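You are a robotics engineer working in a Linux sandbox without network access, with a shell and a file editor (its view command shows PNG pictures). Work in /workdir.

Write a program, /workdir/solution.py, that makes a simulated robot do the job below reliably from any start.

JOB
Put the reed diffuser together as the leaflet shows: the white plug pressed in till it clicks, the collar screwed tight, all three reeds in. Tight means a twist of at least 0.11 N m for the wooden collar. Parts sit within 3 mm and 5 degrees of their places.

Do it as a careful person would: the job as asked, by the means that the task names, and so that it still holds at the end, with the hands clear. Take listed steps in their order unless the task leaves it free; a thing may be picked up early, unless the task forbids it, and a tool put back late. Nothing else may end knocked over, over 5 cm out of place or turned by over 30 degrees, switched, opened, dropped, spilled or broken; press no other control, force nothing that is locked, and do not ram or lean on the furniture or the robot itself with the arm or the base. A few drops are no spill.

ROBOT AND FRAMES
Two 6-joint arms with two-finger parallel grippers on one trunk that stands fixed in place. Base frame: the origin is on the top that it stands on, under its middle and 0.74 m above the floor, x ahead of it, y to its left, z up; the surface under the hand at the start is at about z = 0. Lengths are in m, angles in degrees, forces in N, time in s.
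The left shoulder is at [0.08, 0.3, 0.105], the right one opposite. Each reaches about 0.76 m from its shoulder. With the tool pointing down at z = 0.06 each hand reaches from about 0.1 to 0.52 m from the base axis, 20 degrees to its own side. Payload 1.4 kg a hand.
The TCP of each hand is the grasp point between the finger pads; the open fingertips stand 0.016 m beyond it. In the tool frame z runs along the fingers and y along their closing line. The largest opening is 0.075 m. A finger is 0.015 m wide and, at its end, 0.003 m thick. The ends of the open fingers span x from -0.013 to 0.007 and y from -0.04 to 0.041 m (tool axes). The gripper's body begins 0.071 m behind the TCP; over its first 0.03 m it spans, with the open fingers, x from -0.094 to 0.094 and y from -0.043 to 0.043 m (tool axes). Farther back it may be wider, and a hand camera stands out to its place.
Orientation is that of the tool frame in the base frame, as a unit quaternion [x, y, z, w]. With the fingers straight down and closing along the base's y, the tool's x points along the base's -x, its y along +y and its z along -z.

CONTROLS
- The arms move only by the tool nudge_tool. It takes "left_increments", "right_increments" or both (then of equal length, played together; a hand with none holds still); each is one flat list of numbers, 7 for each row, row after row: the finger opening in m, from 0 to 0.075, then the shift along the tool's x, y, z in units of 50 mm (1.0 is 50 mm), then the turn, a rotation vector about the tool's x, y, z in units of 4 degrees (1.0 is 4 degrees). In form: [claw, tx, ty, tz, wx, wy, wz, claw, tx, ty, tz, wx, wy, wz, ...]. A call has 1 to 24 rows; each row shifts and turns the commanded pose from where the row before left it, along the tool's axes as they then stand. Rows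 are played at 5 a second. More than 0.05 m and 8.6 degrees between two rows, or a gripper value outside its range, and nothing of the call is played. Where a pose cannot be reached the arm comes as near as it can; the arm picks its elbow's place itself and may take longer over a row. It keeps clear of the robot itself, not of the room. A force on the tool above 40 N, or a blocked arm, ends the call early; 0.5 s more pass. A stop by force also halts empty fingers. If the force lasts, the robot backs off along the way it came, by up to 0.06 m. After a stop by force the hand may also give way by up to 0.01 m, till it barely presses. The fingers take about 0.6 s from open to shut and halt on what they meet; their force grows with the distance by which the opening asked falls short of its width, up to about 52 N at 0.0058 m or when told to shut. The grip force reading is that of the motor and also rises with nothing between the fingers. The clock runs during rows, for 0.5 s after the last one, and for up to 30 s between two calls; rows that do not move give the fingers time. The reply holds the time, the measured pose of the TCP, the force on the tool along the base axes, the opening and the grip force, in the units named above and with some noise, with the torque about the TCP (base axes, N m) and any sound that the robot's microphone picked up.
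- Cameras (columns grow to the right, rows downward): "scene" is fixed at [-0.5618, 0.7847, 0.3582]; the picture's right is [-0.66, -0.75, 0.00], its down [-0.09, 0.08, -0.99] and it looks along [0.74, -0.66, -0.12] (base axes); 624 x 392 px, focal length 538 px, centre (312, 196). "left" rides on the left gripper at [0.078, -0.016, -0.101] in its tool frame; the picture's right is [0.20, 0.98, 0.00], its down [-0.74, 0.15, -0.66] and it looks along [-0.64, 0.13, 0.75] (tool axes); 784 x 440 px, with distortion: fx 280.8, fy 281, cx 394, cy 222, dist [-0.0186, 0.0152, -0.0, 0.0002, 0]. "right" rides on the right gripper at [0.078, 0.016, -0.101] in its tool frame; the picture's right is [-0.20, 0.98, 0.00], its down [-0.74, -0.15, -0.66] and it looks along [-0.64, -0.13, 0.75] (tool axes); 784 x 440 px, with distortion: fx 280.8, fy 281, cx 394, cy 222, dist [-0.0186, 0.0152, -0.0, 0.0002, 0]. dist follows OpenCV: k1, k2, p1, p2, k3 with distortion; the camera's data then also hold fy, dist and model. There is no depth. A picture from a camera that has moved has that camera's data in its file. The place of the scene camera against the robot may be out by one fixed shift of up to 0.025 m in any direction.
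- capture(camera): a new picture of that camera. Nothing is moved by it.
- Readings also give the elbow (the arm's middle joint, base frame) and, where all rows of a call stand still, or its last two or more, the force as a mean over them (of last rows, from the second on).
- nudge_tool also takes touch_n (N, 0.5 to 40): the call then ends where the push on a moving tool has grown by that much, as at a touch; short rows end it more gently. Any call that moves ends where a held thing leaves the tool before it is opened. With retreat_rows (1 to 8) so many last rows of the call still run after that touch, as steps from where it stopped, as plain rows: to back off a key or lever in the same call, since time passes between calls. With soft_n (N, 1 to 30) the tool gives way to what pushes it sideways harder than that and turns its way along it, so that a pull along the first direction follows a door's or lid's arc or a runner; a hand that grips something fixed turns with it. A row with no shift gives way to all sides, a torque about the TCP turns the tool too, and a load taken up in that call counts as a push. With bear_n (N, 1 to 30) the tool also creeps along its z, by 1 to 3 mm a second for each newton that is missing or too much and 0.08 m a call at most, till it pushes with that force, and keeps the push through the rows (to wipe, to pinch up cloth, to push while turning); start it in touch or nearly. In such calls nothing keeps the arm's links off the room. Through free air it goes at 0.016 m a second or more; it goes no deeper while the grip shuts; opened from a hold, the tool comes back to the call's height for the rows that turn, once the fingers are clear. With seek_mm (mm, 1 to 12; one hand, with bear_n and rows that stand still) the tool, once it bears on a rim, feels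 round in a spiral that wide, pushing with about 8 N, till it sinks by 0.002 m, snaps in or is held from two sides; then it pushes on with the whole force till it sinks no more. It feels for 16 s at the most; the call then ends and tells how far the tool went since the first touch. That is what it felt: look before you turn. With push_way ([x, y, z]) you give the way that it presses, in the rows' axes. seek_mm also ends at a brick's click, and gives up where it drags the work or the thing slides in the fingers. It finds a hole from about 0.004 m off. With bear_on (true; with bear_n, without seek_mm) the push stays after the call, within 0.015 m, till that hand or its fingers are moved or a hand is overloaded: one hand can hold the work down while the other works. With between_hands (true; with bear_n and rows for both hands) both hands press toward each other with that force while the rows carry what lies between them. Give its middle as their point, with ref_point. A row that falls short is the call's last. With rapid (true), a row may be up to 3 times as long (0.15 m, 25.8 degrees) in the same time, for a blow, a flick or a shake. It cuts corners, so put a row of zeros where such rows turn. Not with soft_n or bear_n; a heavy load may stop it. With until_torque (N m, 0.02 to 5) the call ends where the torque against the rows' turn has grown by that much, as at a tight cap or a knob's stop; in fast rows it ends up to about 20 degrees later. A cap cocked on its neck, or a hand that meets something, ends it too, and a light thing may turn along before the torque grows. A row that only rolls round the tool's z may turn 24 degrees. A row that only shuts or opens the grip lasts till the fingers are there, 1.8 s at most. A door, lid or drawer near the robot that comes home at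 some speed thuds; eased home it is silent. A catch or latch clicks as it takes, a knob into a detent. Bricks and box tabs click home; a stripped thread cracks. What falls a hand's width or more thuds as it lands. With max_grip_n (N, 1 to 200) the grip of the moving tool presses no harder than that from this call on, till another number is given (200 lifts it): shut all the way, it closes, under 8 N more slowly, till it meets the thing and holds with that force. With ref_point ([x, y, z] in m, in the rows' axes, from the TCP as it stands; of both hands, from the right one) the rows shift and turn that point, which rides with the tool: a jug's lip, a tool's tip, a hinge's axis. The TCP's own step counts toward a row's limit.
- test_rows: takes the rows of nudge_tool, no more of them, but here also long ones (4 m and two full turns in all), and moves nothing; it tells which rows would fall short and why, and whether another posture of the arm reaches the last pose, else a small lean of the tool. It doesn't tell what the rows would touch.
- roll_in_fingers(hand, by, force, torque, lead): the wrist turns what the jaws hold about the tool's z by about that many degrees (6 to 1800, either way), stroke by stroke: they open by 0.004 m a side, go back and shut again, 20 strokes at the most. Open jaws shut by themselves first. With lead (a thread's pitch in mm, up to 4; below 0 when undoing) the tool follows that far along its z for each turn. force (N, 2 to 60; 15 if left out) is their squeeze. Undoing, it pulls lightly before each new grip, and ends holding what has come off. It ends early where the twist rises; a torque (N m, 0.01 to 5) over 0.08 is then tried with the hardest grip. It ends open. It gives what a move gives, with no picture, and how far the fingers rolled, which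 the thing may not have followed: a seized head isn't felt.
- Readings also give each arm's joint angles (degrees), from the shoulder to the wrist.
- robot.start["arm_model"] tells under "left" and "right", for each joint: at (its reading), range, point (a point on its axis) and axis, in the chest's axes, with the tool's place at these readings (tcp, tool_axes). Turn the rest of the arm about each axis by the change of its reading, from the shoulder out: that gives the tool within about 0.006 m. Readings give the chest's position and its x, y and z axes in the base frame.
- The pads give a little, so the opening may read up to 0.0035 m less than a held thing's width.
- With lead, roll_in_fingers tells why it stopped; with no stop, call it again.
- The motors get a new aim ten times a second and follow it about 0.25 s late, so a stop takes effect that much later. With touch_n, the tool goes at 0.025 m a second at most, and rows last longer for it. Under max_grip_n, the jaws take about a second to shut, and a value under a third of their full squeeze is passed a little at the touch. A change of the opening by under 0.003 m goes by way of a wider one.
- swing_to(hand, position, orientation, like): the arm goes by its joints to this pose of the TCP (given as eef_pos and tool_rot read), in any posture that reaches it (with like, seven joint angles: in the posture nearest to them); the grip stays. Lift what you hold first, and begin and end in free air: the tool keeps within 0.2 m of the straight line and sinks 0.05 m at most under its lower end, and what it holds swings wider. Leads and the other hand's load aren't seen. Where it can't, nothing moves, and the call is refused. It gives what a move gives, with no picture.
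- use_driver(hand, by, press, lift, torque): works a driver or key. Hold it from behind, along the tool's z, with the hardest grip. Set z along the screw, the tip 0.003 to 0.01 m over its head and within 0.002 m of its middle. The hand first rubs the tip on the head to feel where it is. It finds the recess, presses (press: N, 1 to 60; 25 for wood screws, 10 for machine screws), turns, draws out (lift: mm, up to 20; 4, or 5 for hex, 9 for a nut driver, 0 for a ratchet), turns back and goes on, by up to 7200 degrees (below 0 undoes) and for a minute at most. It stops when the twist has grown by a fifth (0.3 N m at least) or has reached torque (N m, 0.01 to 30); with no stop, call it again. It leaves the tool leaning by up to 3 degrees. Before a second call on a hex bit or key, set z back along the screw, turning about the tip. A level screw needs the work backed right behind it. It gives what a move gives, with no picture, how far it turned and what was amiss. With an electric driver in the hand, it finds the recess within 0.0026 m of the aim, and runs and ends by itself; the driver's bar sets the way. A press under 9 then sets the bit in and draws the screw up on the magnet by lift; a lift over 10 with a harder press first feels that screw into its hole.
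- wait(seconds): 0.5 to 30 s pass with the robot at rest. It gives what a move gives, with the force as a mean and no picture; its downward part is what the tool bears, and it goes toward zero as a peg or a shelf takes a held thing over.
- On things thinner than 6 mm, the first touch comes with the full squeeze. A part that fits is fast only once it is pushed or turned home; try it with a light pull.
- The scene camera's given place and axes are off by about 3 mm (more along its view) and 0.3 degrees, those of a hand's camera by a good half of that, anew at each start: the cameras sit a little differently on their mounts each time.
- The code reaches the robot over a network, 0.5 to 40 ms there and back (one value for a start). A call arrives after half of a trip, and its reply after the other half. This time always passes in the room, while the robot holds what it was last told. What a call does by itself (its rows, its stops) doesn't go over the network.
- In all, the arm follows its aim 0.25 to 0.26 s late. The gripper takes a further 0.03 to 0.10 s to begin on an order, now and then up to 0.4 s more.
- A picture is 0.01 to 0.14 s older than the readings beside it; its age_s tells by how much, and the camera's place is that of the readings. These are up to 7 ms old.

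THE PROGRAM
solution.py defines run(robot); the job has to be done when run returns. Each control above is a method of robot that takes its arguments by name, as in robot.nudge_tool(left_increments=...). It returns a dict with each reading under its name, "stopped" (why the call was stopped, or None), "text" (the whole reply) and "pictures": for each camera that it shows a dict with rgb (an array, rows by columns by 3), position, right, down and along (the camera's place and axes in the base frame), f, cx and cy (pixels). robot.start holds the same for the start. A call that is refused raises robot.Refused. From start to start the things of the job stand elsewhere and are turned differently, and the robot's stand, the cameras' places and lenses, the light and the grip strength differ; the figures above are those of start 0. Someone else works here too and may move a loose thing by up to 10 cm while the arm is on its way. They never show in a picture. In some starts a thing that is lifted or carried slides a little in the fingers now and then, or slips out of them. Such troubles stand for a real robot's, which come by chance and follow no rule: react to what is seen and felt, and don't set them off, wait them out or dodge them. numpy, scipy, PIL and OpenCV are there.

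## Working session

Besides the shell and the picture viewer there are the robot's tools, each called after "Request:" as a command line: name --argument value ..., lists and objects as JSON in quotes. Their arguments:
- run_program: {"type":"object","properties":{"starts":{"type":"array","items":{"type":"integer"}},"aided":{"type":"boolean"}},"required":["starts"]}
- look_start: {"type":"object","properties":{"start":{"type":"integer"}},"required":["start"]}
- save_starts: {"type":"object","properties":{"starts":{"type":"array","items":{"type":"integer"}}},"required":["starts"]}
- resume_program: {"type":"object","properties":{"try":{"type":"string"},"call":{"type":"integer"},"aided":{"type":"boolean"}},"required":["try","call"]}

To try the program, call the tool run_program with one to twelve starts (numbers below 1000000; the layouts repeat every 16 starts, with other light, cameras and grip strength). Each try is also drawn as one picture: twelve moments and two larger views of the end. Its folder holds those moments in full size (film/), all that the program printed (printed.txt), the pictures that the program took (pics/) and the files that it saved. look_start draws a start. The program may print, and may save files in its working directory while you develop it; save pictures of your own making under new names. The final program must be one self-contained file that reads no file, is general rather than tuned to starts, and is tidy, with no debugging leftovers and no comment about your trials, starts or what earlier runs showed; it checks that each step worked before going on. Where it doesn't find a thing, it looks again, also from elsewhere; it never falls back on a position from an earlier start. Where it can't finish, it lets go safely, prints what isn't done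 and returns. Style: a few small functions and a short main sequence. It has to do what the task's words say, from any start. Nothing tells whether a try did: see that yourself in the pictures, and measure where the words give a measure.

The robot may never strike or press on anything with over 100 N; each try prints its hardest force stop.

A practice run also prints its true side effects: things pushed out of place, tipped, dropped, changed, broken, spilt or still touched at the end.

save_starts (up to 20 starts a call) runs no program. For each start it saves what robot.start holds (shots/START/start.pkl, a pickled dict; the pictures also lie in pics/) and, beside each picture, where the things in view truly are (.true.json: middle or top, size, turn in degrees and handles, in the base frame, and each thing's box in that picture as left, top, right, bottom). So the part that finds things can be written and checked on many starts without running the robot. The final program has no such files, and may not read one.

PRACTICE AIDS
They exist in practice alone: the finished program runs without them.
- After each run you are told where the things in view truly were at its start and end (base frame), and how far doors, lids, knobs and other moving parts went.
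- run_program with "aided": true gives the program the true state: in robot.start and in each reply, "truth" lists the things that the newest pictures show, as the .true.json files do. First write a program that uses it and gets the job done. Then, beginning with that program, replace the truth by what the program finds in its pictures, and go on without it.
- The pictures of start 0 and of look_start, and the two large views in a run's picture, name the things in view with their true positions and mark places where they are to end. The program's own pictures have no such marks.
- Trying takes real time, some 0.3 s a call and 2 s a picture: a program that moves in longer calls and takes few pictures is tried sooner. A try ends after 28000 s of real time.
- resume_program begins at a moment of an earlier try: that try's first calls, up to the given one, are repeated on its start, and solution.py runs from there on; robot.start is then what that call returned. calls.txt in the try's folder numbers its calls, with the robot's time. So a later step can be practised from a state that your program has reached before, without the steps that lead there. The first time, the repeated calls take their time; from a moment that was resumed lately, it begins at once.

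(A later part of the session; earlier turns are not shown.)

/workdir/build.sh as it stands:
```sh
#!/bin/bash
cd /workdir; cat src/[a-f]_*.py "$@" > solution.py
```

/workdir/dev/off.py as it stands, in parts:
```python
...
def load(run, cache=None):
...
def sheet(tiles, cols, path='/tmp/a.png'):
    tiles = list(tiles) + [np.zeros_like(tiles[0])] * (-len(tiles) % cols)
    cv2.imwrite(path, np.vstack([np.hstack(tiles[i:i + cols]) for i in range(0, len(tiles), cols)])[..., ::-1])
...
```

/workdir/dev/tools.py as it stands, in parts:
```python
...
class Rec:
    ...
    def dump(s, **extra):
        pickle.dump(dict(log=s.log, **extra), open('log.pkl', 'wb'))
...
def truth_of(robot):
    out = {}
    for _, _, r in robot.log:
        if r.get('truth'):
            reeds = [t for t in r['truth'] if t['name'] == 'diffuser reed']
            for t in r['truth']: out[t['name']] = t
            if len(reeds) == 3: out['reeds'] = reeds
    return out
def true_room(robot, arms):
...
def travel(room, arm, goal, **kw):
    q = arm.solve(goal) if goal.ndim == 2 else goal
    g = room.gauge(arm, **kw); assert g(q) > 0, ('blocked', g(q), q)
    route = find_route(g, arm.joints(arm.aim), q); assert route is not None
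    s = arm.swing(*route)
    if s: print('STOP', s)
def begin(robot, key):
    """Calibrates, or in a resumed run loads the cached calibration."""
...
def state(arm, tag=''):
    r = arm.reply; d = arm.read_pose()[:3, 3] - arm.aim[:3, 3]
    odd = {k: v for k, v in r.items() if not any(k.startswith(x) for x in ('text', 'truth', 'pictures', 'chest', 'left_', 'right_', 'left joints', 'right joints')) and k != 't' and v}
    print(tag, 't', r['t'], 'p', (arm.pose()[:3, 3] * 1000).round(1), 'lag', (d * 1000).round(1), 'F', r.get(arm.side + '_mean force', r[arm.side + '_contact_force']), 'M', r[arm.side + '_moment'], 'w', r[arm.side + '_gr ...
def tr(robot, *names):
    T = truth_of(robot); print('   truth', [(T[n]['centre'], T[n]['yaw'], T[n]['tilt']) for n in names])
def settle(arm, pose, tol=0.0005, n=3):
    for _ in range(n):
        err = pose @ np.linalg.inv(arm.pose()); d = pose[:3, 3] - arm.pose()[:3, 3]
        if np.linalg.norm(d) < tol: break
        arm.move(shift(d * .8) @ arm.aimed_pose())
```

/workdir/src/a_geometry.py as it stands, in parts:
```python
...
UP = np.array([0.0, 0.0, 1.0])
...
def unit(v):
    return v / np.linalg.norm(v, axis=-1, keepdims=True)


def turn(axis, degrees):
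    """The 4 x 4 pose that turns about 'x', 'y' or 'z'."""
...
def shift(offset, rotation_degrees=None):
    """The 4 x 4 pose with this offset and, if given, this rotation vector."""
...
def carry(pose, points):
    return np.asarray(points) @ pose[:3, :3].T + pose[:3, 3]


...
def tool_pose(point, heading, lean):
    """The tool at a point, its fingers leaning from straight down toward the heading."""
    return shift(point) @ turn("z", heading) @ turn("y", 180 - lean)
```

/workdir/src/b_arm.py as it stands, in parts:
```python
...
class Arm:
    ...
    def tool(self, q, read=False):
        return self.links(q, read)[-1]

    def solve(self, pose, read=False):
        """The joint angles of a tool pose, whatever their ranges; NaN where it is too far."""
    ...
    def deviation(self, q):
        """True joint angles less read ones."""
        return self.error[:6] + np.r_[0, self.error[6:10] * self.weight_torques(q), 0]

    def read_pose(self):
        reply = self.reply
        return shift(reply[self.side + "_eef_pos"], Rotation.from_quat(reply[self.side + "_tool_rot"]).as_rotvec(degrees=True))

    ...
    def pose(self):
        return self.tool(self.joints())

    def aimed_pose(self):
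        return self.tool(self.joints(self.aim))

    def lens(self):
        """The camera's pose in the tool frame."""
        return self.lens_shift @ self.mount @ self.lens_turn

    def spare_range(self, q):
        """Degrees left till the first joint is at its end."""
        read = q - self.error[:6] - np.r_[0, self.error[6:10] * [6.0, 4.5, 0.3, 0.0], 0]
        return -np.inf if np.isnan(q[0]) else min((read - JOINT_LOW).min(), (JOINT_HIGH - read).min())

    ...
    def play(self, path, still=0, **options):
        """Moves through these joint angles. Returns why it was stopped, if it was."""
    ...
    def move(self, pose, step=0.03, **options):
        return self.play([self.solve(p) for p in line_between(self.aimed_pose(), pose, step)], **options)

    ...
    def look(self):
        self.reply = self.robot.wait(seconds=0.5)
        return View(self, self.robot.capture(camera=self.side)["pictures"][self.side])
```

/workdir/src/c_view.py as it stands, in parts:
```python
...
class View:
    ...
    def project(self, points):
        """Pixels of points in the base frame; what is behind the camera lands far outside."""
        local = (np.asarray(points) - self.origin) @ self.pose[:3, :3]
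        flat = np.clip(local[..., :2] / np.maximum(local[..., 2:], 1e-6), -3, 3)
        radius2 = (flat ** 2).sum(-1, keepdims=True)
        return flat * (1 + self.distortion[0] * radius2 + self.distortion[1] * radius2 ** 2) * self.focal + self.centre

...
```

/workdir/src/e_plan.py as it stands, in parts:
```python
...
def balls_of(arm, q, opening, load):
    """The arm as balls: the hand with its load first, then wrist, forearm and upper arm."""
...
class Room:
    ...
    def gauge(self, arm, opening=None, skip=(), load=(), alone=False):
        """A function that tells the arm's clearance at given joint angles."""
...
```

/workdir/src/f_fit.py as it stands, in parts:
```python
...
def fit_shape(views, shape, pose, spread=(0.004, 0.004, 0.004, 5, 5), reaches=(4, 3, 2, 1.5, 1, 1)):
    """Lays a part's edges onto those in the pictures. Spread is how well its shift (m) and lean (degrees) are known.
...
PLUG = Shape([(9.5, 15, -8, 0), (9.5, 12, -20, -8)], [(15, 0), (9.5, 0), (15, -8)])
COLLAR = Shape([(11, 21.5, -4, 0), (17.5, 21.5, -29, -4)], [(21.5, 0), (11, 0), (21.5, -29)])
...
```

View /tmp/a.png

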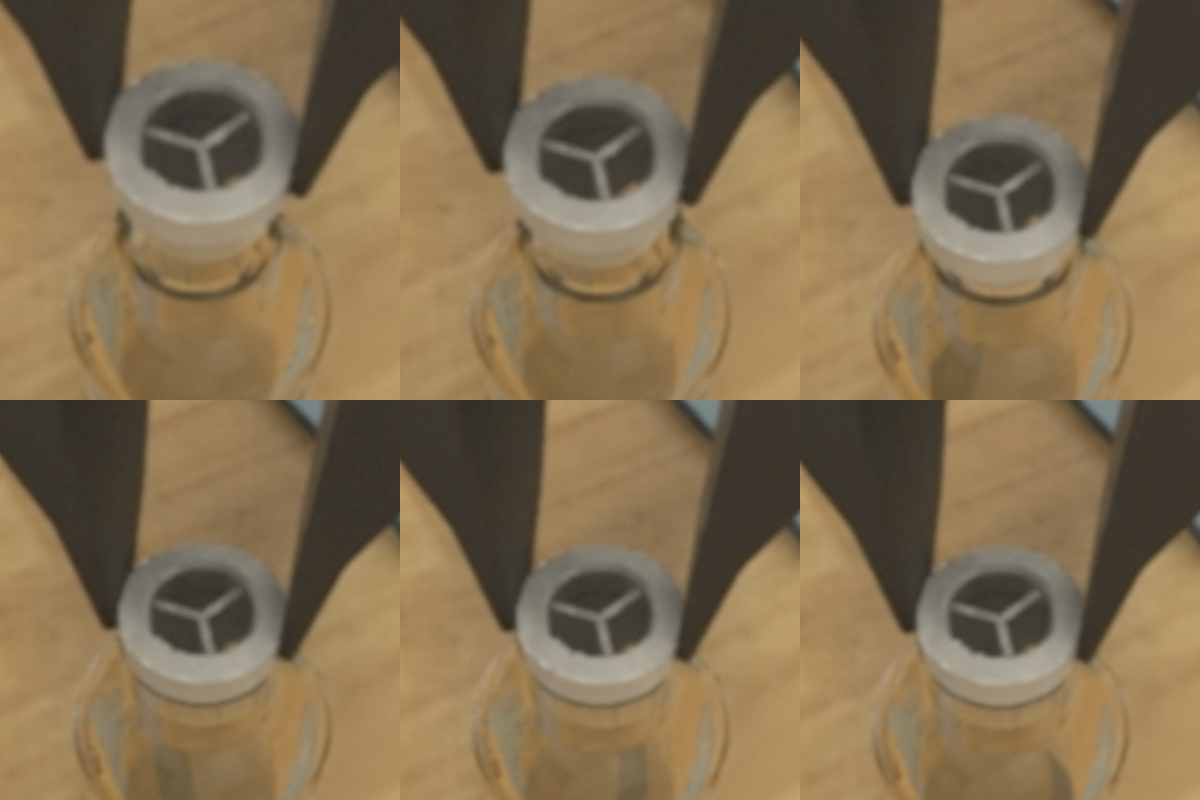

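```bash
cd /workdir; cat >> dev/tools.py <<'E'
def peek(arm, opening):
    o = arm.opening; arm.opening = opening; v = arm.look(); arm.opening = o; return v
def resync(arm): arm.aim = arm.read_pose()
def roll(arm, deg, step=8, **kw):
    n = int(np.ceil(abs(deg) / step)); rows = [arm.opening, 0, 0, 0, 0, 0, deg / n / 4] * n
    arm.reply = arm.robot.nudge_tool(**{arm.side + '_increments': rows}, **kw); arm.aim = arm.aim @ turn('z', deg)
    if arm.reply['stopped']: resync(arm)
E
cat > dev/x5.py <<'E'
def run(robot):
    robot, arms = begin(robot, 9); L, R = arms
    room = true_room(robot, arms); T = truth_of(robot); off = np.array([.007, .003, 0])
    try:
        c = np.array([*T['wooden collar']['centre'][:2], .029]) + off
        b = np.array([.2075, .039, .108])
        L.opening = 0.06; L.play([], still=3); L.move(shift(UP * .03) @ L.pose()); resync(L)
        v = L.look(); P, q = fit_shape([v], PLUG, shift(b)); print('plug', P[:3, 2:].T.ravel(), q)
        L.opening = 0.07
        travel(room, L, tool_pose(c + UP * 0.035, -20, 0)); v = L.look()
        C, q = fit_shape([v], COLLAR, shift(c), (.004, .004, .001, .5, .5)); print('collar', C[:3, 3], q)
        G = tool_pose(C[:3, 3] - UP * 0.004, -20, 0); L.move(G, step=.01); settle(L, G)
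        L.opening = 0.0; L.play([], still=5, max_grip_n=30); state(L, 'shut')
        L.move(tool_pose([.35, .02, .12], -20, 0)); L.move(tool_pose([.30, .02, .145], -20, 0))
        G = tool_pose(P[:3, 3] + UP * 0.035, 20, 0); print(L.move(G)); state(L)
        v = peek(L, .043); tr(robot, 'wooden collar', 'diffuser bottle')
        C, q = fit_shape([v], COLLAR, v.tool @ shift([0, 0, -.004]) @ turn('x', 180)); H = np.linalg.inv(v.tool) @ C; print('in hand', H[:3, 2:].T.ravel(), q, C[:3, 2:].T.ravel())
        G = shift(P[:3, 3] + UP * .032 - C[:3, 3]) @ v.tool; L.move(G); settle(L, G); state(L); v = peek(L, .043); tr(robot, 'wooden collar', 'diffuser bottle')
        for f in (3, 3, 6):
            s = L.play([], still=8, bear_n=f); state(L, f'bear {f}'); peek(L, .043); tr(robot, 'wooden collar', 'diffuser bottle')
        for k in range(4):
            roll(L, 30, bear_n=6, until_torque=.3); state(L, 'roll'); peek(L, .043); tr(robot, 'wooden collar', 'diffuser bottle')
    finally:
        robot.dump(errors=[a.error for a in arms])
E
./build.sh dev/tools.py dev/x5.py
```

```text
(no output)
```

Request:
resume_program --try "006_start9" --call 83 --aided true

```text
start 9: the program crashed; ended at 106 s after 5 calls; force stops 0; side effects: none; picture: runs/007_start9/film.png
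truly, at the start (base frame, m): diffuser bottle middle [0.199, 0.036, 0.05], turned 112.0 degrees; diffuser reed middle [0.285, -0.108, 0.097], turned -91.0 degrees; diffuser reed middle [0.318, -0.159, 0.097], turned -91.0 degrees; diffuser reed middle [0.352, -0.21, 0.097], turned -91.0 degrees; neck plug middle [0.319, 0.079, 0.01], turned 81.0 degrees; wooden collar middle [0.403, 0.006, 0.015], turned 14.0 degrees; collar board middle [0.297, 0.192, 0.005], turned -89.0 degrees; reed board middle [0.317, -0.158, 0.02], turned -91.0 degrees; diffuser leaflet middle [0.581, 0.024, 0.133], turned -90.0 degrees
truly, at the end (base frame, m): diffuser bottle middle [0.199, 0.036, 0.05], turned 112.0 degrees; diffuser reed middle [0.285, -0.108, 0.097], turned -91.0 degrees; diffuser reed middle [0.318, -0.159, 0.097], turned -91.0 degrees; diffuser reed middle [0.352, -0.21, 0.097], turned -91.0 degrees; neck plug middle [0.199, 0.036, 0.098], turned 41.0 degrees; wooden collar middle [0.403, 0.006, 0.015], turned 14.0 degrees; collar board middle [0.297, 0.192, 0.005], turned -89.0 degrees; reed board middle [0.317, -0.158, 0.02], turned -91.0 degrees; diffuser leaflet middle [0.581, 0.024, 0.133], turned -90.0 degrees
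plug [-0.0146  0.0356  0.9993  0.2078  0.0384  0.1068] 0.7983870967741935
Traceback (most recent call last):
  File "solution.py", line 622, in run
    travel(room, L, tool_pose(c + UP * 0.035, -20, 0)); v = L.look()
    ~~~~~~^^^^^^^^^^^^^^^^^^^^^^^^^^^^^^^^^^^^^^^^^^^^
  File "solution.py", line 577, in travel
    g = room.gauge(arm, **kw); assert g(q) > 0, ('blocked', g(q), q)
                                      ^^^^^^^^
AssertionError: ('blocked', -1.0, array([nan, nan, nan, nan, nan, nan]))
```

```bash
cd /workdir; cat >> dev/tools.py <<'E'
def down(arm): return (arm.pose()[:3, :3].T @ -UP).tolist()
def spin(arm, centre, deg, step=6, **kw):
    n = int(np.ceil(abs(deg) / step)); G = arm.aimed_pose()
    return arm.play([arm.solve(shift(centre) @ turn('z', -deg * k / n) @ shift(-centre) @ G) for k in range(1, n + 1)], **kw)
E
cat > dev/x5.py <<'E'
def run(robot):
    robot, arms = begin(robot, 9); L, R = arms
    room = true_room(robot, arms); T = truth_of(robot); off = np.array([.007, .003, 0])
    try:
        c = np.array([*T['wooden collar']['centre'][:2], .029]) + off
        b = np.array([.2075, .039, .108])
        L.opening = 0.06; L.play([], still=3); L.move(shift(UP * .03) @ L.pose()); resync(L)
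        v = L.look(); P, q = fit_shape([v], PLUG, shift(b), (.004, .004, .001, .5, .5)); print('plug', P[:3, 2:].T.ravel(), q)
        L.opening = 0.07
        travel(room, L, tool_pose(c + UP * 0.035, -35, 14)); v = L.look()
        C, q = fit_shape([v], COLLAR, shift(c), (.004, .004, .001, .5, .5)); print('collar', C[:3, 3], q)
        G = tool_pose(C[:3, 3] - UP * 0.004, -35, 14); L.move(G, step=.01); settle(L, G); H = np.linalg.inv(G) @ C
        L.opening = 0.0; L.play([], still=5, max_grip_n=30); state(L, 'shut')
        L.move(tool_pose([.38, .02, .15], -35, 14))
        G = tool_pose(P[:3, 3] + UP * 0.035, -10, 14); print(L.move(G)); state(L)
        v = peek(L, .043); tr(robot, 'wooden collar', 'diffuser bottle')
        C, q = fit_shape([v], COLLAR, v.tool @ H); H = np.linalg.inv(v.tool) @ C; print('in hand', H[:3, 2:].T.ravel(), q, C[:3, 2:].T.ravel())
        G = shift(P[:3, 3] + UP * .032 - C[:3, 3]) @ v.tool; L.move(G); settle(L, G); state(L); v = peek(L, .043); tr(robot, 'wooden collar', 'diffuser bottle')
        for f in (3, 3, 6):
            s = L.play([], still=8, bear_n=f, push_way=down(L)); state(L, f'bear {f}'); peek(L, .043); tr(robot, 'wooden collar', 'diffuser bottle')
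        for k in range(3):
            print(spin(L, P[:3, 3], 30, bear_n=6, push_way=down(L), until_torque=.3)); state(L, 'roll'); peek(L, .043); tr(robot, 'wooden collar', 'diffuser bottle')
    finally:
        robot.dump(errors=[a.error for a in arms])
E
./build.sh dev/tools.py dev/x5.py
```

```text
(no output)
```

Request:
resume_program --try "006_start9" --call 83 --aided true

```text
start 9: the program ran to its end; ended at 142 s after 40 calls; force stops 0; side effects: reed collar is still touched; picture: runs/008_start9/film.png
truly, at the start (base frame, m): diffuser bottle middle [0.199, 0.036, 0.05], turned 112.0 degrees; diffuser reed middle [0.285, -0.108, 0.097], turned -91.0 degrees; diffuser reed middle [0.318, -0.159, 0.097], turned -91.0 degrees; diffuser reed middle [0.352, -0.21, 0.097], turned -91.0 degrees; neck plug middle [0.319, 0.079, 0.01], turned 81.0 degrees; wooden collar middle [0.403, 0.006, 0.015], turned 14.0 degrees; collar board middle [0.297, 0.192, 0.005], turned -89.0 degrees; reed board middle [0.317, -0.158, 0.02], turned -91.0 degrees; diffuser leaflet middle [0.581, 0.024, 0.133], turned -90.0 degrees
truly, at the end (base frame, m): diffuser bottle middle [0.198, 0.036, 0.05], turned 112.0 degrees; diffuser reed middle [0.285, -0.108, 0.097], turned -91.0 degrees; diffuser reed middle [0.318, -0.159, 0.097], turned -91.0 degrees; diffuser reed middle [0.352, -0.21, 0.097], turned -91.0 degrees; neck plug middle [0.198, 0.036, 0.098], turned 41.0 degrees; wooden collar middle [0.198, 0.036, 0.104], turned -50.0 degrees; collar board middle [0.297, 0.192, 0.005], turned -89.0 degrees; reed board middle [0.317, -0.158, 0.02], turned -91.0 degrees; diffuser leaflet middle [0.581, 0.024, 0.133], turned -90.0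 degrees
plug [-0.0021  0.0017  1.      0.207   0.0387  0.1081] 0.8548387096774194
collar [0.4132 0.0114 0.027 ] 0.9574468085106383
shut t 115.8 p [413.5  10.7  22.3] lag [-0.1 -0.6  0.3] F [-0.5, 0.3, 0.14] M [0.02, 0.0, -0.02] w 0.0421 29.6 
None
 t 119.1 p [208.6  38.2 142.8] lag [ 1.5 -0.5 -0.3] F [1.4, -4.5, 1.7] M [0.04, 0.02, -0.01] w 0.0421 29.9 
   truth [([0.197, 0.036, 0.135], 39.0, 0), ([0.199, 0.036, 0.05], 112.0, 0)]
in hand [-0.2507 -0.     -0.9681 -0.0004 -0.0002 -0.0052] 0.6481481481481481 [ 0.0099 -0.0005  1.      0.208   0.0384  0.1482]
 t 123.2 p [207.   39.  135.1] lag [-0.4  0.2  0.3] F [0.6, -2.3, 1.4] M [-0.05, 0.03, 0.0] w 0.0421 29.8 
   truth [([0.197, 0.036, 0.127], 39.0, 0), ([0.199, 0.036, 0.05], 112.0, 0)]
bear 3 t 126.5 p [208.2  38.8 128.7] lag [ 0.8 -0.  -6.1] F [1.34, -1.59, 2.43] M [0.03, -0.01, 0.04] w 0.0421 29.0 
   truth [([0.198, 0.036, 0.121], 39.0, 0), ([0.199, 0.036, 0.05], 112.0, 0)]
bear 3 t 129.7 p [207.7  38.4 120.9] lag [  0.2  -0.5 -13.9] F [1.0, -0.56, 1.59] M [0.01, -0.01, -0.04] w 0.0421 29.6 
   truth [([0.198, 0.036, 0.114], 39.0, 0), ([0.199, 0.036, 0.05], 112.0, 0)]
bear 6 t 132.9 p [208.   39.1 111.5] lag [  0.4   0.2 -23.3] F [0.94, -1.15, 4.63] M [0.24, 0.09, -0.01] w 0.0421 29.7 
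   truth [([0.198, 0.037, 0.105], 39.0, 0), ([0.198, 0.037, 0.05], 112.0, 0)]
None
roll t 135.6 p [207.8  38.3 111.4] lag [  0.2  -0.4 -23.4] F [-1.3, 2.1, 7.4] M [0.1, -0.02, 0.09] w 0.0421 29.9 
   truth [([0.198, 0.036, 0.104], 9.0, 0), ([0.198, 0.036, 0.05], 112.0, 0)]
None
roll t 138.2 p [207.   37.6 111. ] lag [ -0.5  -0.9 -23.8] F [0.6, -0.4, 8.1] M [0.04, 0.14, 0.05] w 0.0421 29.8 
   truth [([0.198, 0.036, 0.104], -20.0, 0), ([0.198, 0.036, 0.05], 112.0, 0)]
None
roll t 140.8 p [206.2  37.2 110.7] lag [ -1.1  -1.2 -24.1] F [-0.5, 2.0, 8.3] M [-0.08, 0.08, 0.03] w 0.0421 29.4 
   truth [([0.198, 0.036, 0.104], -50.0, 0), ([0.198, 0.036, 0.05], 112.0, 0)]
```

```bash
cd /workdir; tail -3 runs/008_start9/calls.txt; cat > dev/x6.py <<'E'
def run(robot):
    robot, arms = begin(robot, 9); L, R = arms
    try:
        L.opening = 0.055; L.play([], still=3); resync(L)
        top = np.array([.207, .0385, .119])
        for k in range(12):
            L.opening = 0.055
            G = tool_pose(top - UP * .004, 20, 0); L.move(G, step=.02); resync(L)
            v = L.look(); C, q = fit_shape([v], COLLAR, shift(top), (.002, .002, .002, 2, 2)); top = C[:3, 3]; print('C', (top * 1000).round(1), round(q, 2), end=''); tr(robot, 'wooden collar', 'diffuser bottle')
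            settle(L, tool_pose(top - UP * .004, 20, 0))
            L.opening = 0.0; L.play([], still=2, max_grip_n=30)
            s = spin(L, top, 120, step=8, bear_n=10, until_torque=.15); r = L.reply
            print(s, r['left_moment'], r['left_contact_force'], r.get('heard'), np.degrees(np.arctan2(*-L.pose()[1::-1, 0])).round(1))
            if s: break
            L.opening = 0.055; L.play([], still=1); resync(L)
        peek(L, .043); tr(robot, 'wooden collar', 'diffuser bottle'); print(r['text'][:900])
    finally:
        robot.dump(errors=[a.error for a in arms])
E
./build.sh dev/tools.py dev/x6.py
```

```text
121 140.8 s nudge_tool
122 141.8 s wait
123 141.9 s capture
```

Request:
resume_program --try "008_start9" --call 123 --aided true

```text
start 9: the program ran to its end; ended at 323 s after 109 calls; force stops 0; side effects: none; picture: runs/009_start9/film.png
truly, at the start (base frame, m): diffuser bottle middle [0.199, 0.036, 0.05], turned 112.0 degrees; diffuser reed middle [0.285, -0.108, 0.097], turned -91.0 degrees; diffuser reed middle [0.318, -0.159, 0.097], turned -91.0 degrees; diffuser reed middle [0.352, -0.21, 0.097], turned -91.0 degrees; neck plug middle [0.319, 0.079, 0.01], turned 81.0 degrees; wooden collar middle [0.403, 0.006, 0.015], turned 14.0 degrees; collar board middle [0.297, 0.192, 0.005], turned -89.0 degrees; reed board middle [0.317, -0.158, 0.02], turned -91.0 degrees; diffuser leaflet middle [0.581, 0.024, 0.133], turned -90.0 degrees
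truly, at the end (base frame, m): diffuser bottle middle [0.163, 0.076, 0.05], turned -33.0 degrees; diffuser reed middle [0.285, -0.108, 0.097], turned -91.0 degrees; diffuser reed middle [0.318, -0.159, 0.097], turned -91.0 degrees; diffuser reed middle [0.352, -0.21, 0.097], turned -91.0 degrees; neck plug middle [0.163, 0.076, 0.098], turned -103.0 degrees; wooden collar middle [0.163, 0.076, 0.099], turned -99.0 degrees; collar board middle [0.297, 0.192, 0.005], turned -89.0 degrees; reed board middle [0.317, -0.158, 0.02], turned -91.0 degrees; diffuser leaflet middle [0.581, 0.024, 0.133], turned -90.0 degrees
)]
None [0.15, 0.13, 0.05] [2.2, -3.5, 12.1] None -99.6
C [207.4  39.  115.3] 0.87   truth [([0.198, 0.036, 0.102], 70.0, 0), ([0.198, 0.036, 0.05], 108.0, 0)]
None [0.06, 0.19, 0.08] [1.0, -4.2, 12.3] None -100.0
C [206.6  38.5 114.1] 0.89   truth [([0.197, 0.036, 0.101], -49.0, 0), ([0.197, 0.036, 0.05], 106.0, 0)]
None [0.02, 0.13, 0.08] [0.0, -3.7, 12.5] None -100.0
C [206.1  38.4 113.3] 0.89   truth [([0.197, 0.036, 0.1], -168.0, 0), ([0.197, 0.036, 0.05], 105.0, 0)]
None [-0.03, 0.19, 0.05] [-0.9, -1.2, 8.6] None -99.5
C [206.5  38.7 112.3] 0.9   truth [([0.197, 0.036, 0.099], 71.0, 0), ([0.197, 0.036, 0.05], 104.0, 0)]
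None [-0.04, 0.02, 0.06] [-1.3, 3.2, 9.5] None -99.3
C [206.9  38.3 112.8] 0.16   truth [([0.159, 0.05, 0.103], -45.0, 20), ([0.176, 0.053, 0.057], 24.0, 20)]
None [-0.02, 0.02, 0.0] [-2.7, 0.0, 7.4] None -99.9
C [207.4  37.2 112.8] 0.11   truth [([0.161, 0.071, 0.103], -47.0, 18), ([0.176, 0.069, 0.056], 21.0, 18)]
None [0.0, -0.05, 0.07] [-1.6, 0.4, 9.6] None -99.3
C [207.7  36.1 112.5] 0.12   truth [([0.161, 0.07, 0.103], -55.0, 16), ([0.175, 0.068, 0.056], 13.0, 16)]
None [0.03, -0.01, 0.07] [1.3, -2.8, 1.3] None -99.9
C [207.   35.6 111.9] 0.09   truth [([0.165, 0.073, 0.101], -80.0, 5), ([0.17, 0.073, 0.052], -14.0, 5)]
None [0.03, 0.0, 0.01] [2.1, -2.8, 0.3] None -100.1
C [207.3  34.4 111.3] 0.04   truth [([0.163, 0.076, 0.099], -99.0, 0), ([0.163, 0.076, 0.05], -33.0, 0)]
None [0.03, 0.02, -0.03] [1.8, -1.2, -0.8] None -99.8
C [207.5  33.9 111.1] 0.04   truth [([0.163, 0.076, 0.099], -99.0, 0), ([0.163, 0.076, 0.05], -33.0, 0)]
None [0.04, 0.0, 0.05] [-0.6, 2.0, -0.7] None -100.0
   truth [([0.163, 0.076, 0.099], -99.0, 0), ([0.163, 0.076, 0.05], -33.0, 0)]
t: 320.6
left_eef_pos: [0.1959, 0.0314, 0.0519]
left_tool_rot: [0.782, 0.623, -0.02, -0.011]
left_contact_force: [-0.6, 2.0, -0.7]
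left_moment: [0.04, 0.0, 0.05]
left_gripper_width: 0.0
left_grip_force: 20.9
left_joint angles: [66.7, 16.5, 0.0, 102.3, 61.8, 87.4, -36.2]
left_elbow: [0.0971, 0.2121, 0.3568]
right_eef_pos: [0.2683, -0.3359, 0.3078]
right_tool_rot: [0.081, 0.934, -0.031, 0.346]
right_contact_force: [-0.3, 0.2, -1.0]
right_moment: [0.0, 0.01, -0.02]
right_gripper_width: 0.0751
right_grip_force: 0.0
right_joint angles: [-9.6, -25.4, 0.0, 85.1, 79.6, 90.3, 0.2]
right_elbow: [-0.0314, -0.2829, 0.345]
left joints allow a turn about the tool's z of: [80.0, -160.0]
chest position: [-0.0002, -0.0, 0.105]
chest axes: [[1.0, 0.0, 0.0], [0.0, 1.0, 0.0], [0.0, 0.0, 1.0]]
```

```bash
cd /workdir; head -8 runs/009_start9/printed.txt; cat > /tmp/v.py <<'E'
exec(open('/workdir/dev/off.py').read())
arms, views, d = load('009_start9', 9)
sheet([cv2.resize(v.rgb,(588,330)) for v in views[4:10]], 3)
for n,kw,r in d['log']:
    if n=='nudge_tool': print(r['t'], {k:v for k,v in kw.items() if 'incr' not in k}, len(kw['left_increments'])//7, r['left_eef_pos'], r['left_contact_force'], r['left_moment'], r['left_gripper_width'], [ (k,v) for k,v in r.items() if not k.startswith(('left_','right','chest','left joints','text','truth','pictures','t')) and v])
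E
python3 /tmp/v.py | sed -n 20,48p
```

```text
C [208.3  39.3 117. ] 0.88   truth [([0.198, 0.036, 0.104], -50.0, 0), ([0.198, 0.036, 0.05], 111.0, 0)]
None [-0.04, 0.11, 0.0] [1.9, -5.5, 11.1] None -100.1
C [208.   39.3 116. ] 0.86   truth [([0.198, 0.036, 0.103], -170.0, 0), ([0.198, 0.036, 0.05], 110.0, 0)]
None [0.15, 0.13, 0.05] [2.2, -3.5, 12.1] None -99.6
C [207.4  39.  115.3] 0.87   truth [([0.198, 0.036, 0.102], 70.0, 0), ([0.198, 0.036, 0.05], 108.0, 0)]
None [0.06, 0.19, 0.08] [1.0, -4.2, 12.3] None -100.0
C [206.6  38.5 114.1] 0.89   truth [([0.197, 0.036, 0.101], -49.0, 0), ([0.197, 0.036, 0.05], 106.0, 0)]
None [0.02, 0.13, 0.08] [0.0, -3.7, 12.5] None -100.0
189.3 {} 18 [0.1975, 0.0376, 0.1123] [0.3, 0.4, -0.2] [-0.01, 0.05, -0.02] 0.0547 []
191.2 {} 1 [0.1966, 0.0372, 0.1131] [0.4, 0.4, -1.3] [-0.05, -0.01, -0.04] 0.0547 []
191.9 {} 1 [0.197, 0.0375, 0.114] [1.9, 0.5, -0.3] [-0.03, -0.02, -0.02] 0.0547 []
192.7 {} 1 [0.1968, 0.0371, 0.1139] [-1.9, 2.1, -0.8] [-0.04, 0.01, -0.06] 0.0547 []
194.2 {'max_grip_n': 30} 2 [0.1966, 0.0376, 0.1138] [0.0, 0.4, 0.4] [0.03, -0.01, 0.04] 0.042 []
198.2 {'bear_n': 10, 'until_torque': 0.15} 15 [0.1987, 0.0366, 0.1094] [0.0, -3.7, 12.5] [0.02, 0.13, 0.08] 0.0424 []
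199.1 {} 1 [0.198, 0.0372, 0.1067] [-0.7, 1.5, 0.4] [0.05, 0.04, 0.0] 0.0552 []
203.3 {} 18 [0.1967, 0.0373, 0.1126] [3.2, -3.2, 1.7] [0.05, 0.02, 0.0] 0.0552 []
205.2 {} 1 [0.1965, 0.0375, 0.1124] [-0.2, -3.1, -0.2] [0.03, 0.03, 0.02] 0.0552 []
205.9 {} 1 [0.1963, 0.0368, 0.1129] [-0.2, 0.3, -1.2] [0.0, -0.03, 0.01] 0.0552 []
206.7 {} 1 [0.1961, 0.0368, 0.1129] [-0.7, 1.1, -0.6] [0.02, 0.0, -0.01] 0.0552 []
208.2 {'max_grip_n': 30} 2 [0.1956, 0.0373, 0.113] [-1.1, 1.2, -0.6] [-0.03, 0.03, -0.01] 0.042 []
212.2 {'bear_n': 10, 'until_torque': 0.15} 15 [0.1978, 0.0365, 0.1087] [-0.9, -1.2, 8.6] [-0.03, 0.19, 0.05] 0.042 []
213.1 {} 1 [0.1987, 0.0372, 0.1065] [-0.8, 1.9, 0.3] [-0.01, 0.05, 0.02] 0.0546 []
217.3 {} 18 [0.1967, 0.0359, 0.111] [1.7, -2.5, -0.1] [0.0, 0.01, -0.02] 0.0546 []
219.2 {} 1 [0.1962, 0.0368, 0.1111] [0.5, -0.4, -0.5] [-0.05, 0.04, 0.0] 0.0546 []
219.9 {} 1 [0.1975, 0.0374, 0.1125] [-1.0, 0.2, -0.6] [-0.07, 0.01, 0.0] 0.0546 []
220.7 {} 1 [0.1962, 0.0377, 0.1127] [2.8, -3.4, 1.1] [-0.02, -0.01, -0.01] 0.0546 []
222.2 {'max_grip_n': 30} 2 [0.1962, 0.0379, 0.1123] [-0.3, 0.9, 0.5] [0.0, -0.03, 0.0] 0.0417 []
229.4 {'bear_n': 10, 'until_torque': 0.15} 15 [0.1952, 0.0526, 0.1085] [-1.3, 3.2, 9.5] [-0.04, 0.02, 0.06] 0.0417 []
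230.4 {} 1 [0.1987, 0.0394, 0.104] [-1.4, 0.4, 1.3] [0.07, 0.0, 0.07] 0.0544 []
234.7 {} 18 [0.1963, 0.0355, 0.1106] [3.8, -3.9, 1.8] [0.0, 0.08, -0.08] 0.0544 []
236.7 {} 1 [0.197, 0.037, 0.1118] [0.8, -1.0, -0.4] [-0.01, 0.02, 0.02] 0.0544 []
237.4 {} 1 [0.1977, 0.0363, 0.1123] [-1.2, 1.5, -1.4] [-0.04, -0.02, -0.03] 0.0544 []
238.1 {} 1 [0.1968, 0.0375, 0.1121] [0.5, -3.2, 0.8] [0.0, 0.01, -0.03] 0.0544 []
240.9 {'max_grip_n': 30} 2 [0.196, 0.0381, 0.1121] [-0.2, 1.1, -0.8] [-0.02, 0.03, -0.03] 0.0 []
244.6 {'bear_n': 10, 'until_torque': 0.15} 15 [0.1977, 0.0342, 0.084] [-2.7, 0.0, 7.4] [-0.02, 0.02, 0.0] 0.0 []
245.7 {} 1 [0.1986, 0.0349, 0.081] [-0.3, -0.8, 0.1] [-0.02, 0.03, -0.01] 0.0548 []
249.8 {} 18 [0.199, 0.0383, 0.112] [1.7, -1.9, 0.2] [0.03, -0.01, -0.03] 0.0548 []
```

View /tmp/a.png

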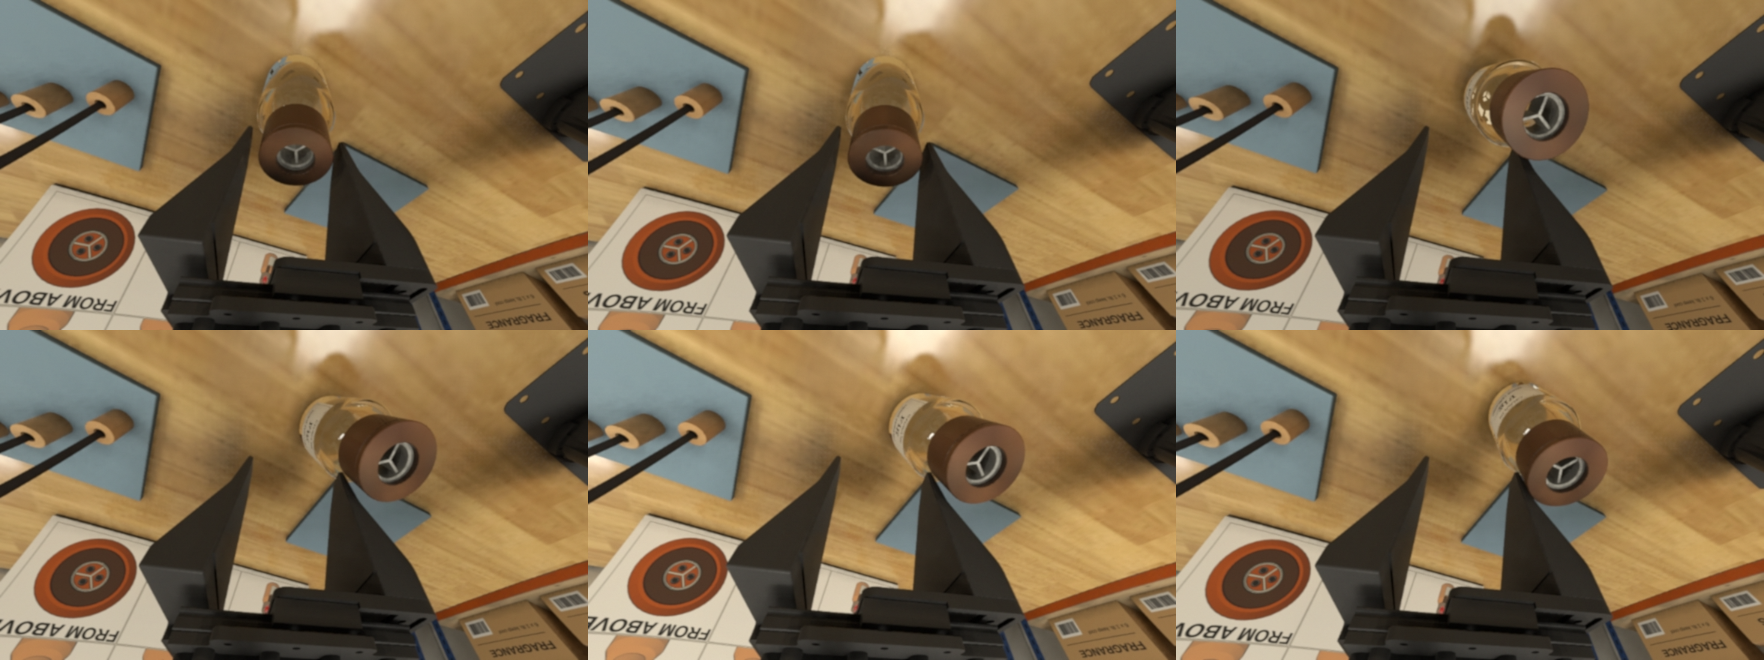

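```bash
cd /workdir; grep -n "22[0-2]\.[0-9] s" runs/009_start9/calls.txt; cat >> dev/tools.py <<'E'
def moments(arm, n=4):
    rs = [arm.robot.wait(seconds=.5) for _ in range(n)]; arm.reply = rs[-1]
    return np.mean([r[arm.side + '_moment'] for r in rs], 0).round(3), np.mean([r[arm.side + '_mean force'] for r in rs], 0).round(1)
def yaws(arm):
    arm.robot.capture(camera=arm.side); T = truth_of(arm.robot); c, b = T['wooden collar'], T['diffuser bottle']
    return f"rel {(c['yaw'] - b['yaw'] + 180) % 360 - 180:.0f} b {b['yaw']:.0f} {b['centre'][:2]} {b['tilt']}"
def heading(arm): return round(float(np.degrees(np.arctan2(*-arm.pose()[1::-1, 0]))), 1)
E
cat > dev/x7.py <<'E'
def run(robot):
    robot, arms = begin(robot, 9); L, R = arms
    try:
        L.opening = 0.0; L.play([], still=2, max_grip_n=200); state(L)
        top = L.pose()[:3, 3]
        L.play([], still=8, bear_n=22); state(L)
        for k in range(14):
            s = spin(L, top, 4, step=4, bear_n=22); r = L.reply
            print(heading(L), (L.pose()[:3, 3] * 1000).round(1), r['left_moment'][2], *moments(L), r.get('heard', ''), yaws(L))
    finally:
        robot.dump(errors=[a.error for a in arms])
E
./build.sh dev/tools.py dev/x7.py
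```

```text
173:173 220.7 s nudge_tool
174:174 222.2 s nudge_tool
```

Request:
resume_program --try "009_start9" --call 174 --aided true

```text
start 9: the program ran to its end; ended at 296 s after 87 calls; force stops 0; side effects: reed collar is still touched; picture: runs/010_start9/film.png
truly, at the start (base frame, m): diffuser bottle middle [0.199, 0.036, 0.05], turned 112.0 degrees; diffuser reed middle [0.285, -0.108, 0.097], turned -91.0 degrees; diffuser reed middle [0.318, -0.159, 0.097], turned -91.0 degrees; diffuser reed middle [0.352, -0.21, 0.097], turned -91.0 degrees; neck plug middle [0.319, 0.079, 0.01], turned 81.0 degrees; wooden collar middle [0.403, 0.006, 0.015], turned 14.0 degrees; collar board middle [0.297, 0.192, 0.005], turned -89.0 degrees; reed board middle [0.317, -0.158, 0.02], turned -91.0 degrees; diffuser leaflet middle [0.581, 0.024, 0.133], turned -90.0 degrees
truly, at the end (base frame, m): diffuser bottle middle [0.184, 0.041, 0.05], turned 79.0 degrees; diffuser reed middle [0.285, -0.108, 0.097], turned -91.0 degrees; diffuser reed middle [0.318, -0.159, 0.097], turned -91.0 degrees; diffuser reed middle [0.352, -0.21, 0.097], turned -91.0 degrees; neck plug middle [0.185, 0.042, 0.098], turned 8.0 degrees; wooden collar middle [0.185, 0.042, 0.099], turned 18.0 degrees; collar board middle [0.297, 0.192, 0.005], turned -89.0 degrees; reed board middle [0.317, -0.158, 0.02], turned -91.0 degrees; diffuser leaflet middle [0.581, 0.024, 0.133], turned -90.0 degrees
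 t 224.9 p [206.3  38.7 109.4] lag [-0.1 -0.1  0. ] F [0.08, -0.12, -0.01] M [-0.01, -0.02, -0.03] w 0.0414 57.1 
 t 227.1 p [204.7  39.  107.2] lag [-1.7  0.2 -2.2] F [3.51, 0.11, 20.41] M [0.43, -0.03, -0.03] w 0.0414 57.5 
16.6 [204.6  39.  106.9] -0.06 [ 0.445 -0.058 -0.012] [ 3.1  1.1 22.5]  rel -35 b 104 [0.196, 0.036] 0
12.5 [204.1  39.2 107.2] 0.02 [ 0.47  -0.09   0.002] [ 2.9  0.7 21.4]  rel -39 b 104 [0.196, 0.036] 1
8.3 [203.6  39.  106.9] 0.01 [ 0.49  -0.145 -0.005] [ 2.4  0.6 22.2]  rel -42 b 103 [0.195, 0.035] 1
4.7 [203.3  38.9 106.7] 0.04 [ 0.495 -0.143  0.008] [ 2.6  0.5 22.7]  rel -46 b 103 [0.195, 0.035] 0
0.7 [202.9  38.8 106.8] 0.09 [ 0.448 -0.132  0.008] [ 1.9  0.  22.1]  rel -49 b 102 [0.194, 0.035] 0
-3.4 [202.2  39.2 107.3] 0.07 [ 0.49  -0.162 -0.005] [ 2.3 -0.3 22.5]  rel -52 b 101 [0.193, 0.036] 1
-7.2 [201.5  38.8 107. ] 0.07 [ 0.44  -0.192  0.01 ] [ 1.3 -0.5 21.7]  rel -54 b 99 [0.192, 0.035] 1
-11.2 [200.6  39.4 106.8] -0.01 [ 0.438 -0.24  -0.005] [ 1.8 -1.3 23.1]  rel -55 b 97 [0.191, 0.036] 1
-14.9 [199.9  39.6 106.8] 0.13 [ 0.41  -0.353  0.012] [ 0.5 -0.8 23. ]  rel -57 b 95 [0.19, 0.036] 1
-19.1 [198.1  40.2 106.8] 0.06 [ 0.362 -0.262  0.048] [-0.4 -0.3 20.3]  rel -57 b 91 [0.189, 0.037] 1
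-22.8 [197.5  41.1 107. ] 0.08 [ 0.305 -0.353  0.022] [-0.3 -0.6 21.8]  rel -58 b 88 [0.187, 0.038] 1
-26.7 [196.8  41.9 106.5] 0.04 [ 0.27  -0.405  0.045] [-0.8 -0.8 23.3]  rel -59 b 85 [0.186, 0.039] 1
-30.5 [195.9  43.2 106.6] 0.12 [ 0.272 -0.385  0.028] [-0.2 -1.5 23.7]  rel -59 b 81 [0.185, 0.04] 1
-34.6 [195.4  44.2 106.9] 0.08 [ 0.278 -0.395  0.03 ] [-0.6 -1.4 23.6]  rel -61 b 79 [0.184, 0.041] 1
```

```bash
cd /workdir
cat > dev/x8.py <<'E'
def aim_cam(arm, eye, target, rolls=range(0, 360, 15)):
    z = unit(np.array(target) - eye); best = None
    for r in rolls:
        x = unit(np.cross(z, UP)); C = np.eye(4); C[:3, :3] = np.c_[x, np.cross(z, x), z]; C[:3, 3] = eye
        G = C @ turn('z', r) @ turn('x', 15) @ np.linalg.inv(arm.lens()); q = arm.solve(G)
        s = min(arm.spare_range(q), 20)
        if best is None or s > best[0]: best = (s, q)
    return best
def run(robot):
    robot, arms = begin(robot, 9); L, R = arms
    room = true_room(robot, arms)
    try:
        travel(room, R, np.array([-15., -29, 99, 77, 120, -102]) * 0 + np.array([10., -25, 75, 60, 90, -90]))
        for q in ([35, 0, 75, 80, 90, 0], [35, 0, 75, 80, 90, 60], [35, 0, 75, 80, 90, -60], [35, 0, 75, 80, 90, -115], [35, 0, 75, 80, 90, 115], [45, -15, 90, 20, 90, 0]):
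            travel(room, L, np.array(q, float)); L.look()
            if q[-1] == 0:
                t = carry(L.pose(), [-.03, 0, -.09]); g = room.gauge(R); cands = []
                for d in np.random.default_rng(0).normal(size=(150, 3)):
                    s, qq = aim_cam(R, t + unit(d) * .27, t)
                    if s > 2 and g(qq) > .03: cands.append((abs(unit(d)[2]), qq))
                travel(room, R, min(cands, key=lambda c: c[0])[1])
            R.look()
    finally:
        robot.dump(errors=[a.error for a in arms])
E
./build.sh dev/tools.py dev/x8.py
```

```text
(no output)
```

Request:
resume_program --try "005_start9" --call 56 --aided true

```text
start 9: the program ran to its end; ended at 133 s after 36 calls; force stops 0; side effects: none; picture: runs/011_start9/film.png
truly, at the start (base frame, m): diffuser bottle middle [0.199, 0.036, 0.05], turned 112.0 degrees; diffuser reed middle [0.285, -0.108, 0.097], turned -91.0 degrees; diffuser reed middle [0.318, -0.159, 0.097], turned -91.0 degrees; diffuser reed middle [0.352, -0.21, 0.097], turned -91.0 degrees; neck plug middle [0.319, 0.079, 0.01], turned 81.0 degrees; wooden collar middle [0.403, 0.006, 0.015], turned 14.0 degrees; collar board middle [0.297, 0.192, 0.005], turned -89.0 degrees; reed board middle [0.317, -0.158, 0.02], turned -91.0 degrees; diffuser leaflet middle [0.581, 0.024, 0.133], turned -90.0 degrees
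truly, at the end (base frame, m): diffuser bottle middle [0.199, 0.036, 0.05], turned 112.0 degrees; diffuser reed middle [0.285, -0.108, 0.097], turned -91.0 degrees; diffuser reed middle [0.318, -0.159, 0.097], turned -91.0 degrees; diffuser reed middle [0.352, -0.21, 0.097], turned -91.0 degrees; neck plug middle [0.319, 0.079, 0.01], turned 81.0 degrees; wooden collar middle [0.403, 0.006, 0.015], turned 14.0 degrees; diffuser leaflet middle [0.581, 0.024, 0.133], turned -90.0 degrees; reed board middle [0.317, -0.158, 0.02], turned -91.0 degrees
```

```bash
cd /workdir; cat > /tmp/v.py <<'E'
exec(open('/workdir/dev/off.py').read())
arms, views, d = load('011_start9', 9)
tiles=[]
def seg(im,v,a,b,col):
    p=v.project(np.linspace(a,b,10))*1.2
    cv2.polylines(im,[(p*8).astype(np.int32)],False,col,1,cv2.LINE_AA,3)
for l,r in zip(views[0::2],views[1::2]):
    im=cv2.resize(r.rgb,None,fx=1.2,fy=1.2,interpolation=cv2.INTER_CUBIC); im=(255*(im/255.)**.55).astype(np.uint8)
    q=l.read+arms[0].deviation(l.read); C,Rr=balls_of(arms[0],q,.075,())
    for c,rad in zip(C[:-6],Rr):
        p=r.project(c)*1.2; dist=(c-r.origin)@r.pose[:3,2]
        if dist>.05: cv2.circle(im,tuple(p.astype(int).tolist()),int(rad/dist*281*1.2),(0,255,0),1,cv2.LINE_AA)
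    for ax,col in zip(np.eye(3),((255,0,0),(0,255,255),(0,0,255))): seg(im,r,l.tool[:3,3],carry(l.tool,ax*.03),col)
    tiles.append(im)
sheet(tiles,2)
E
python3 /tmp/v.py
```

```text
(no output)
```

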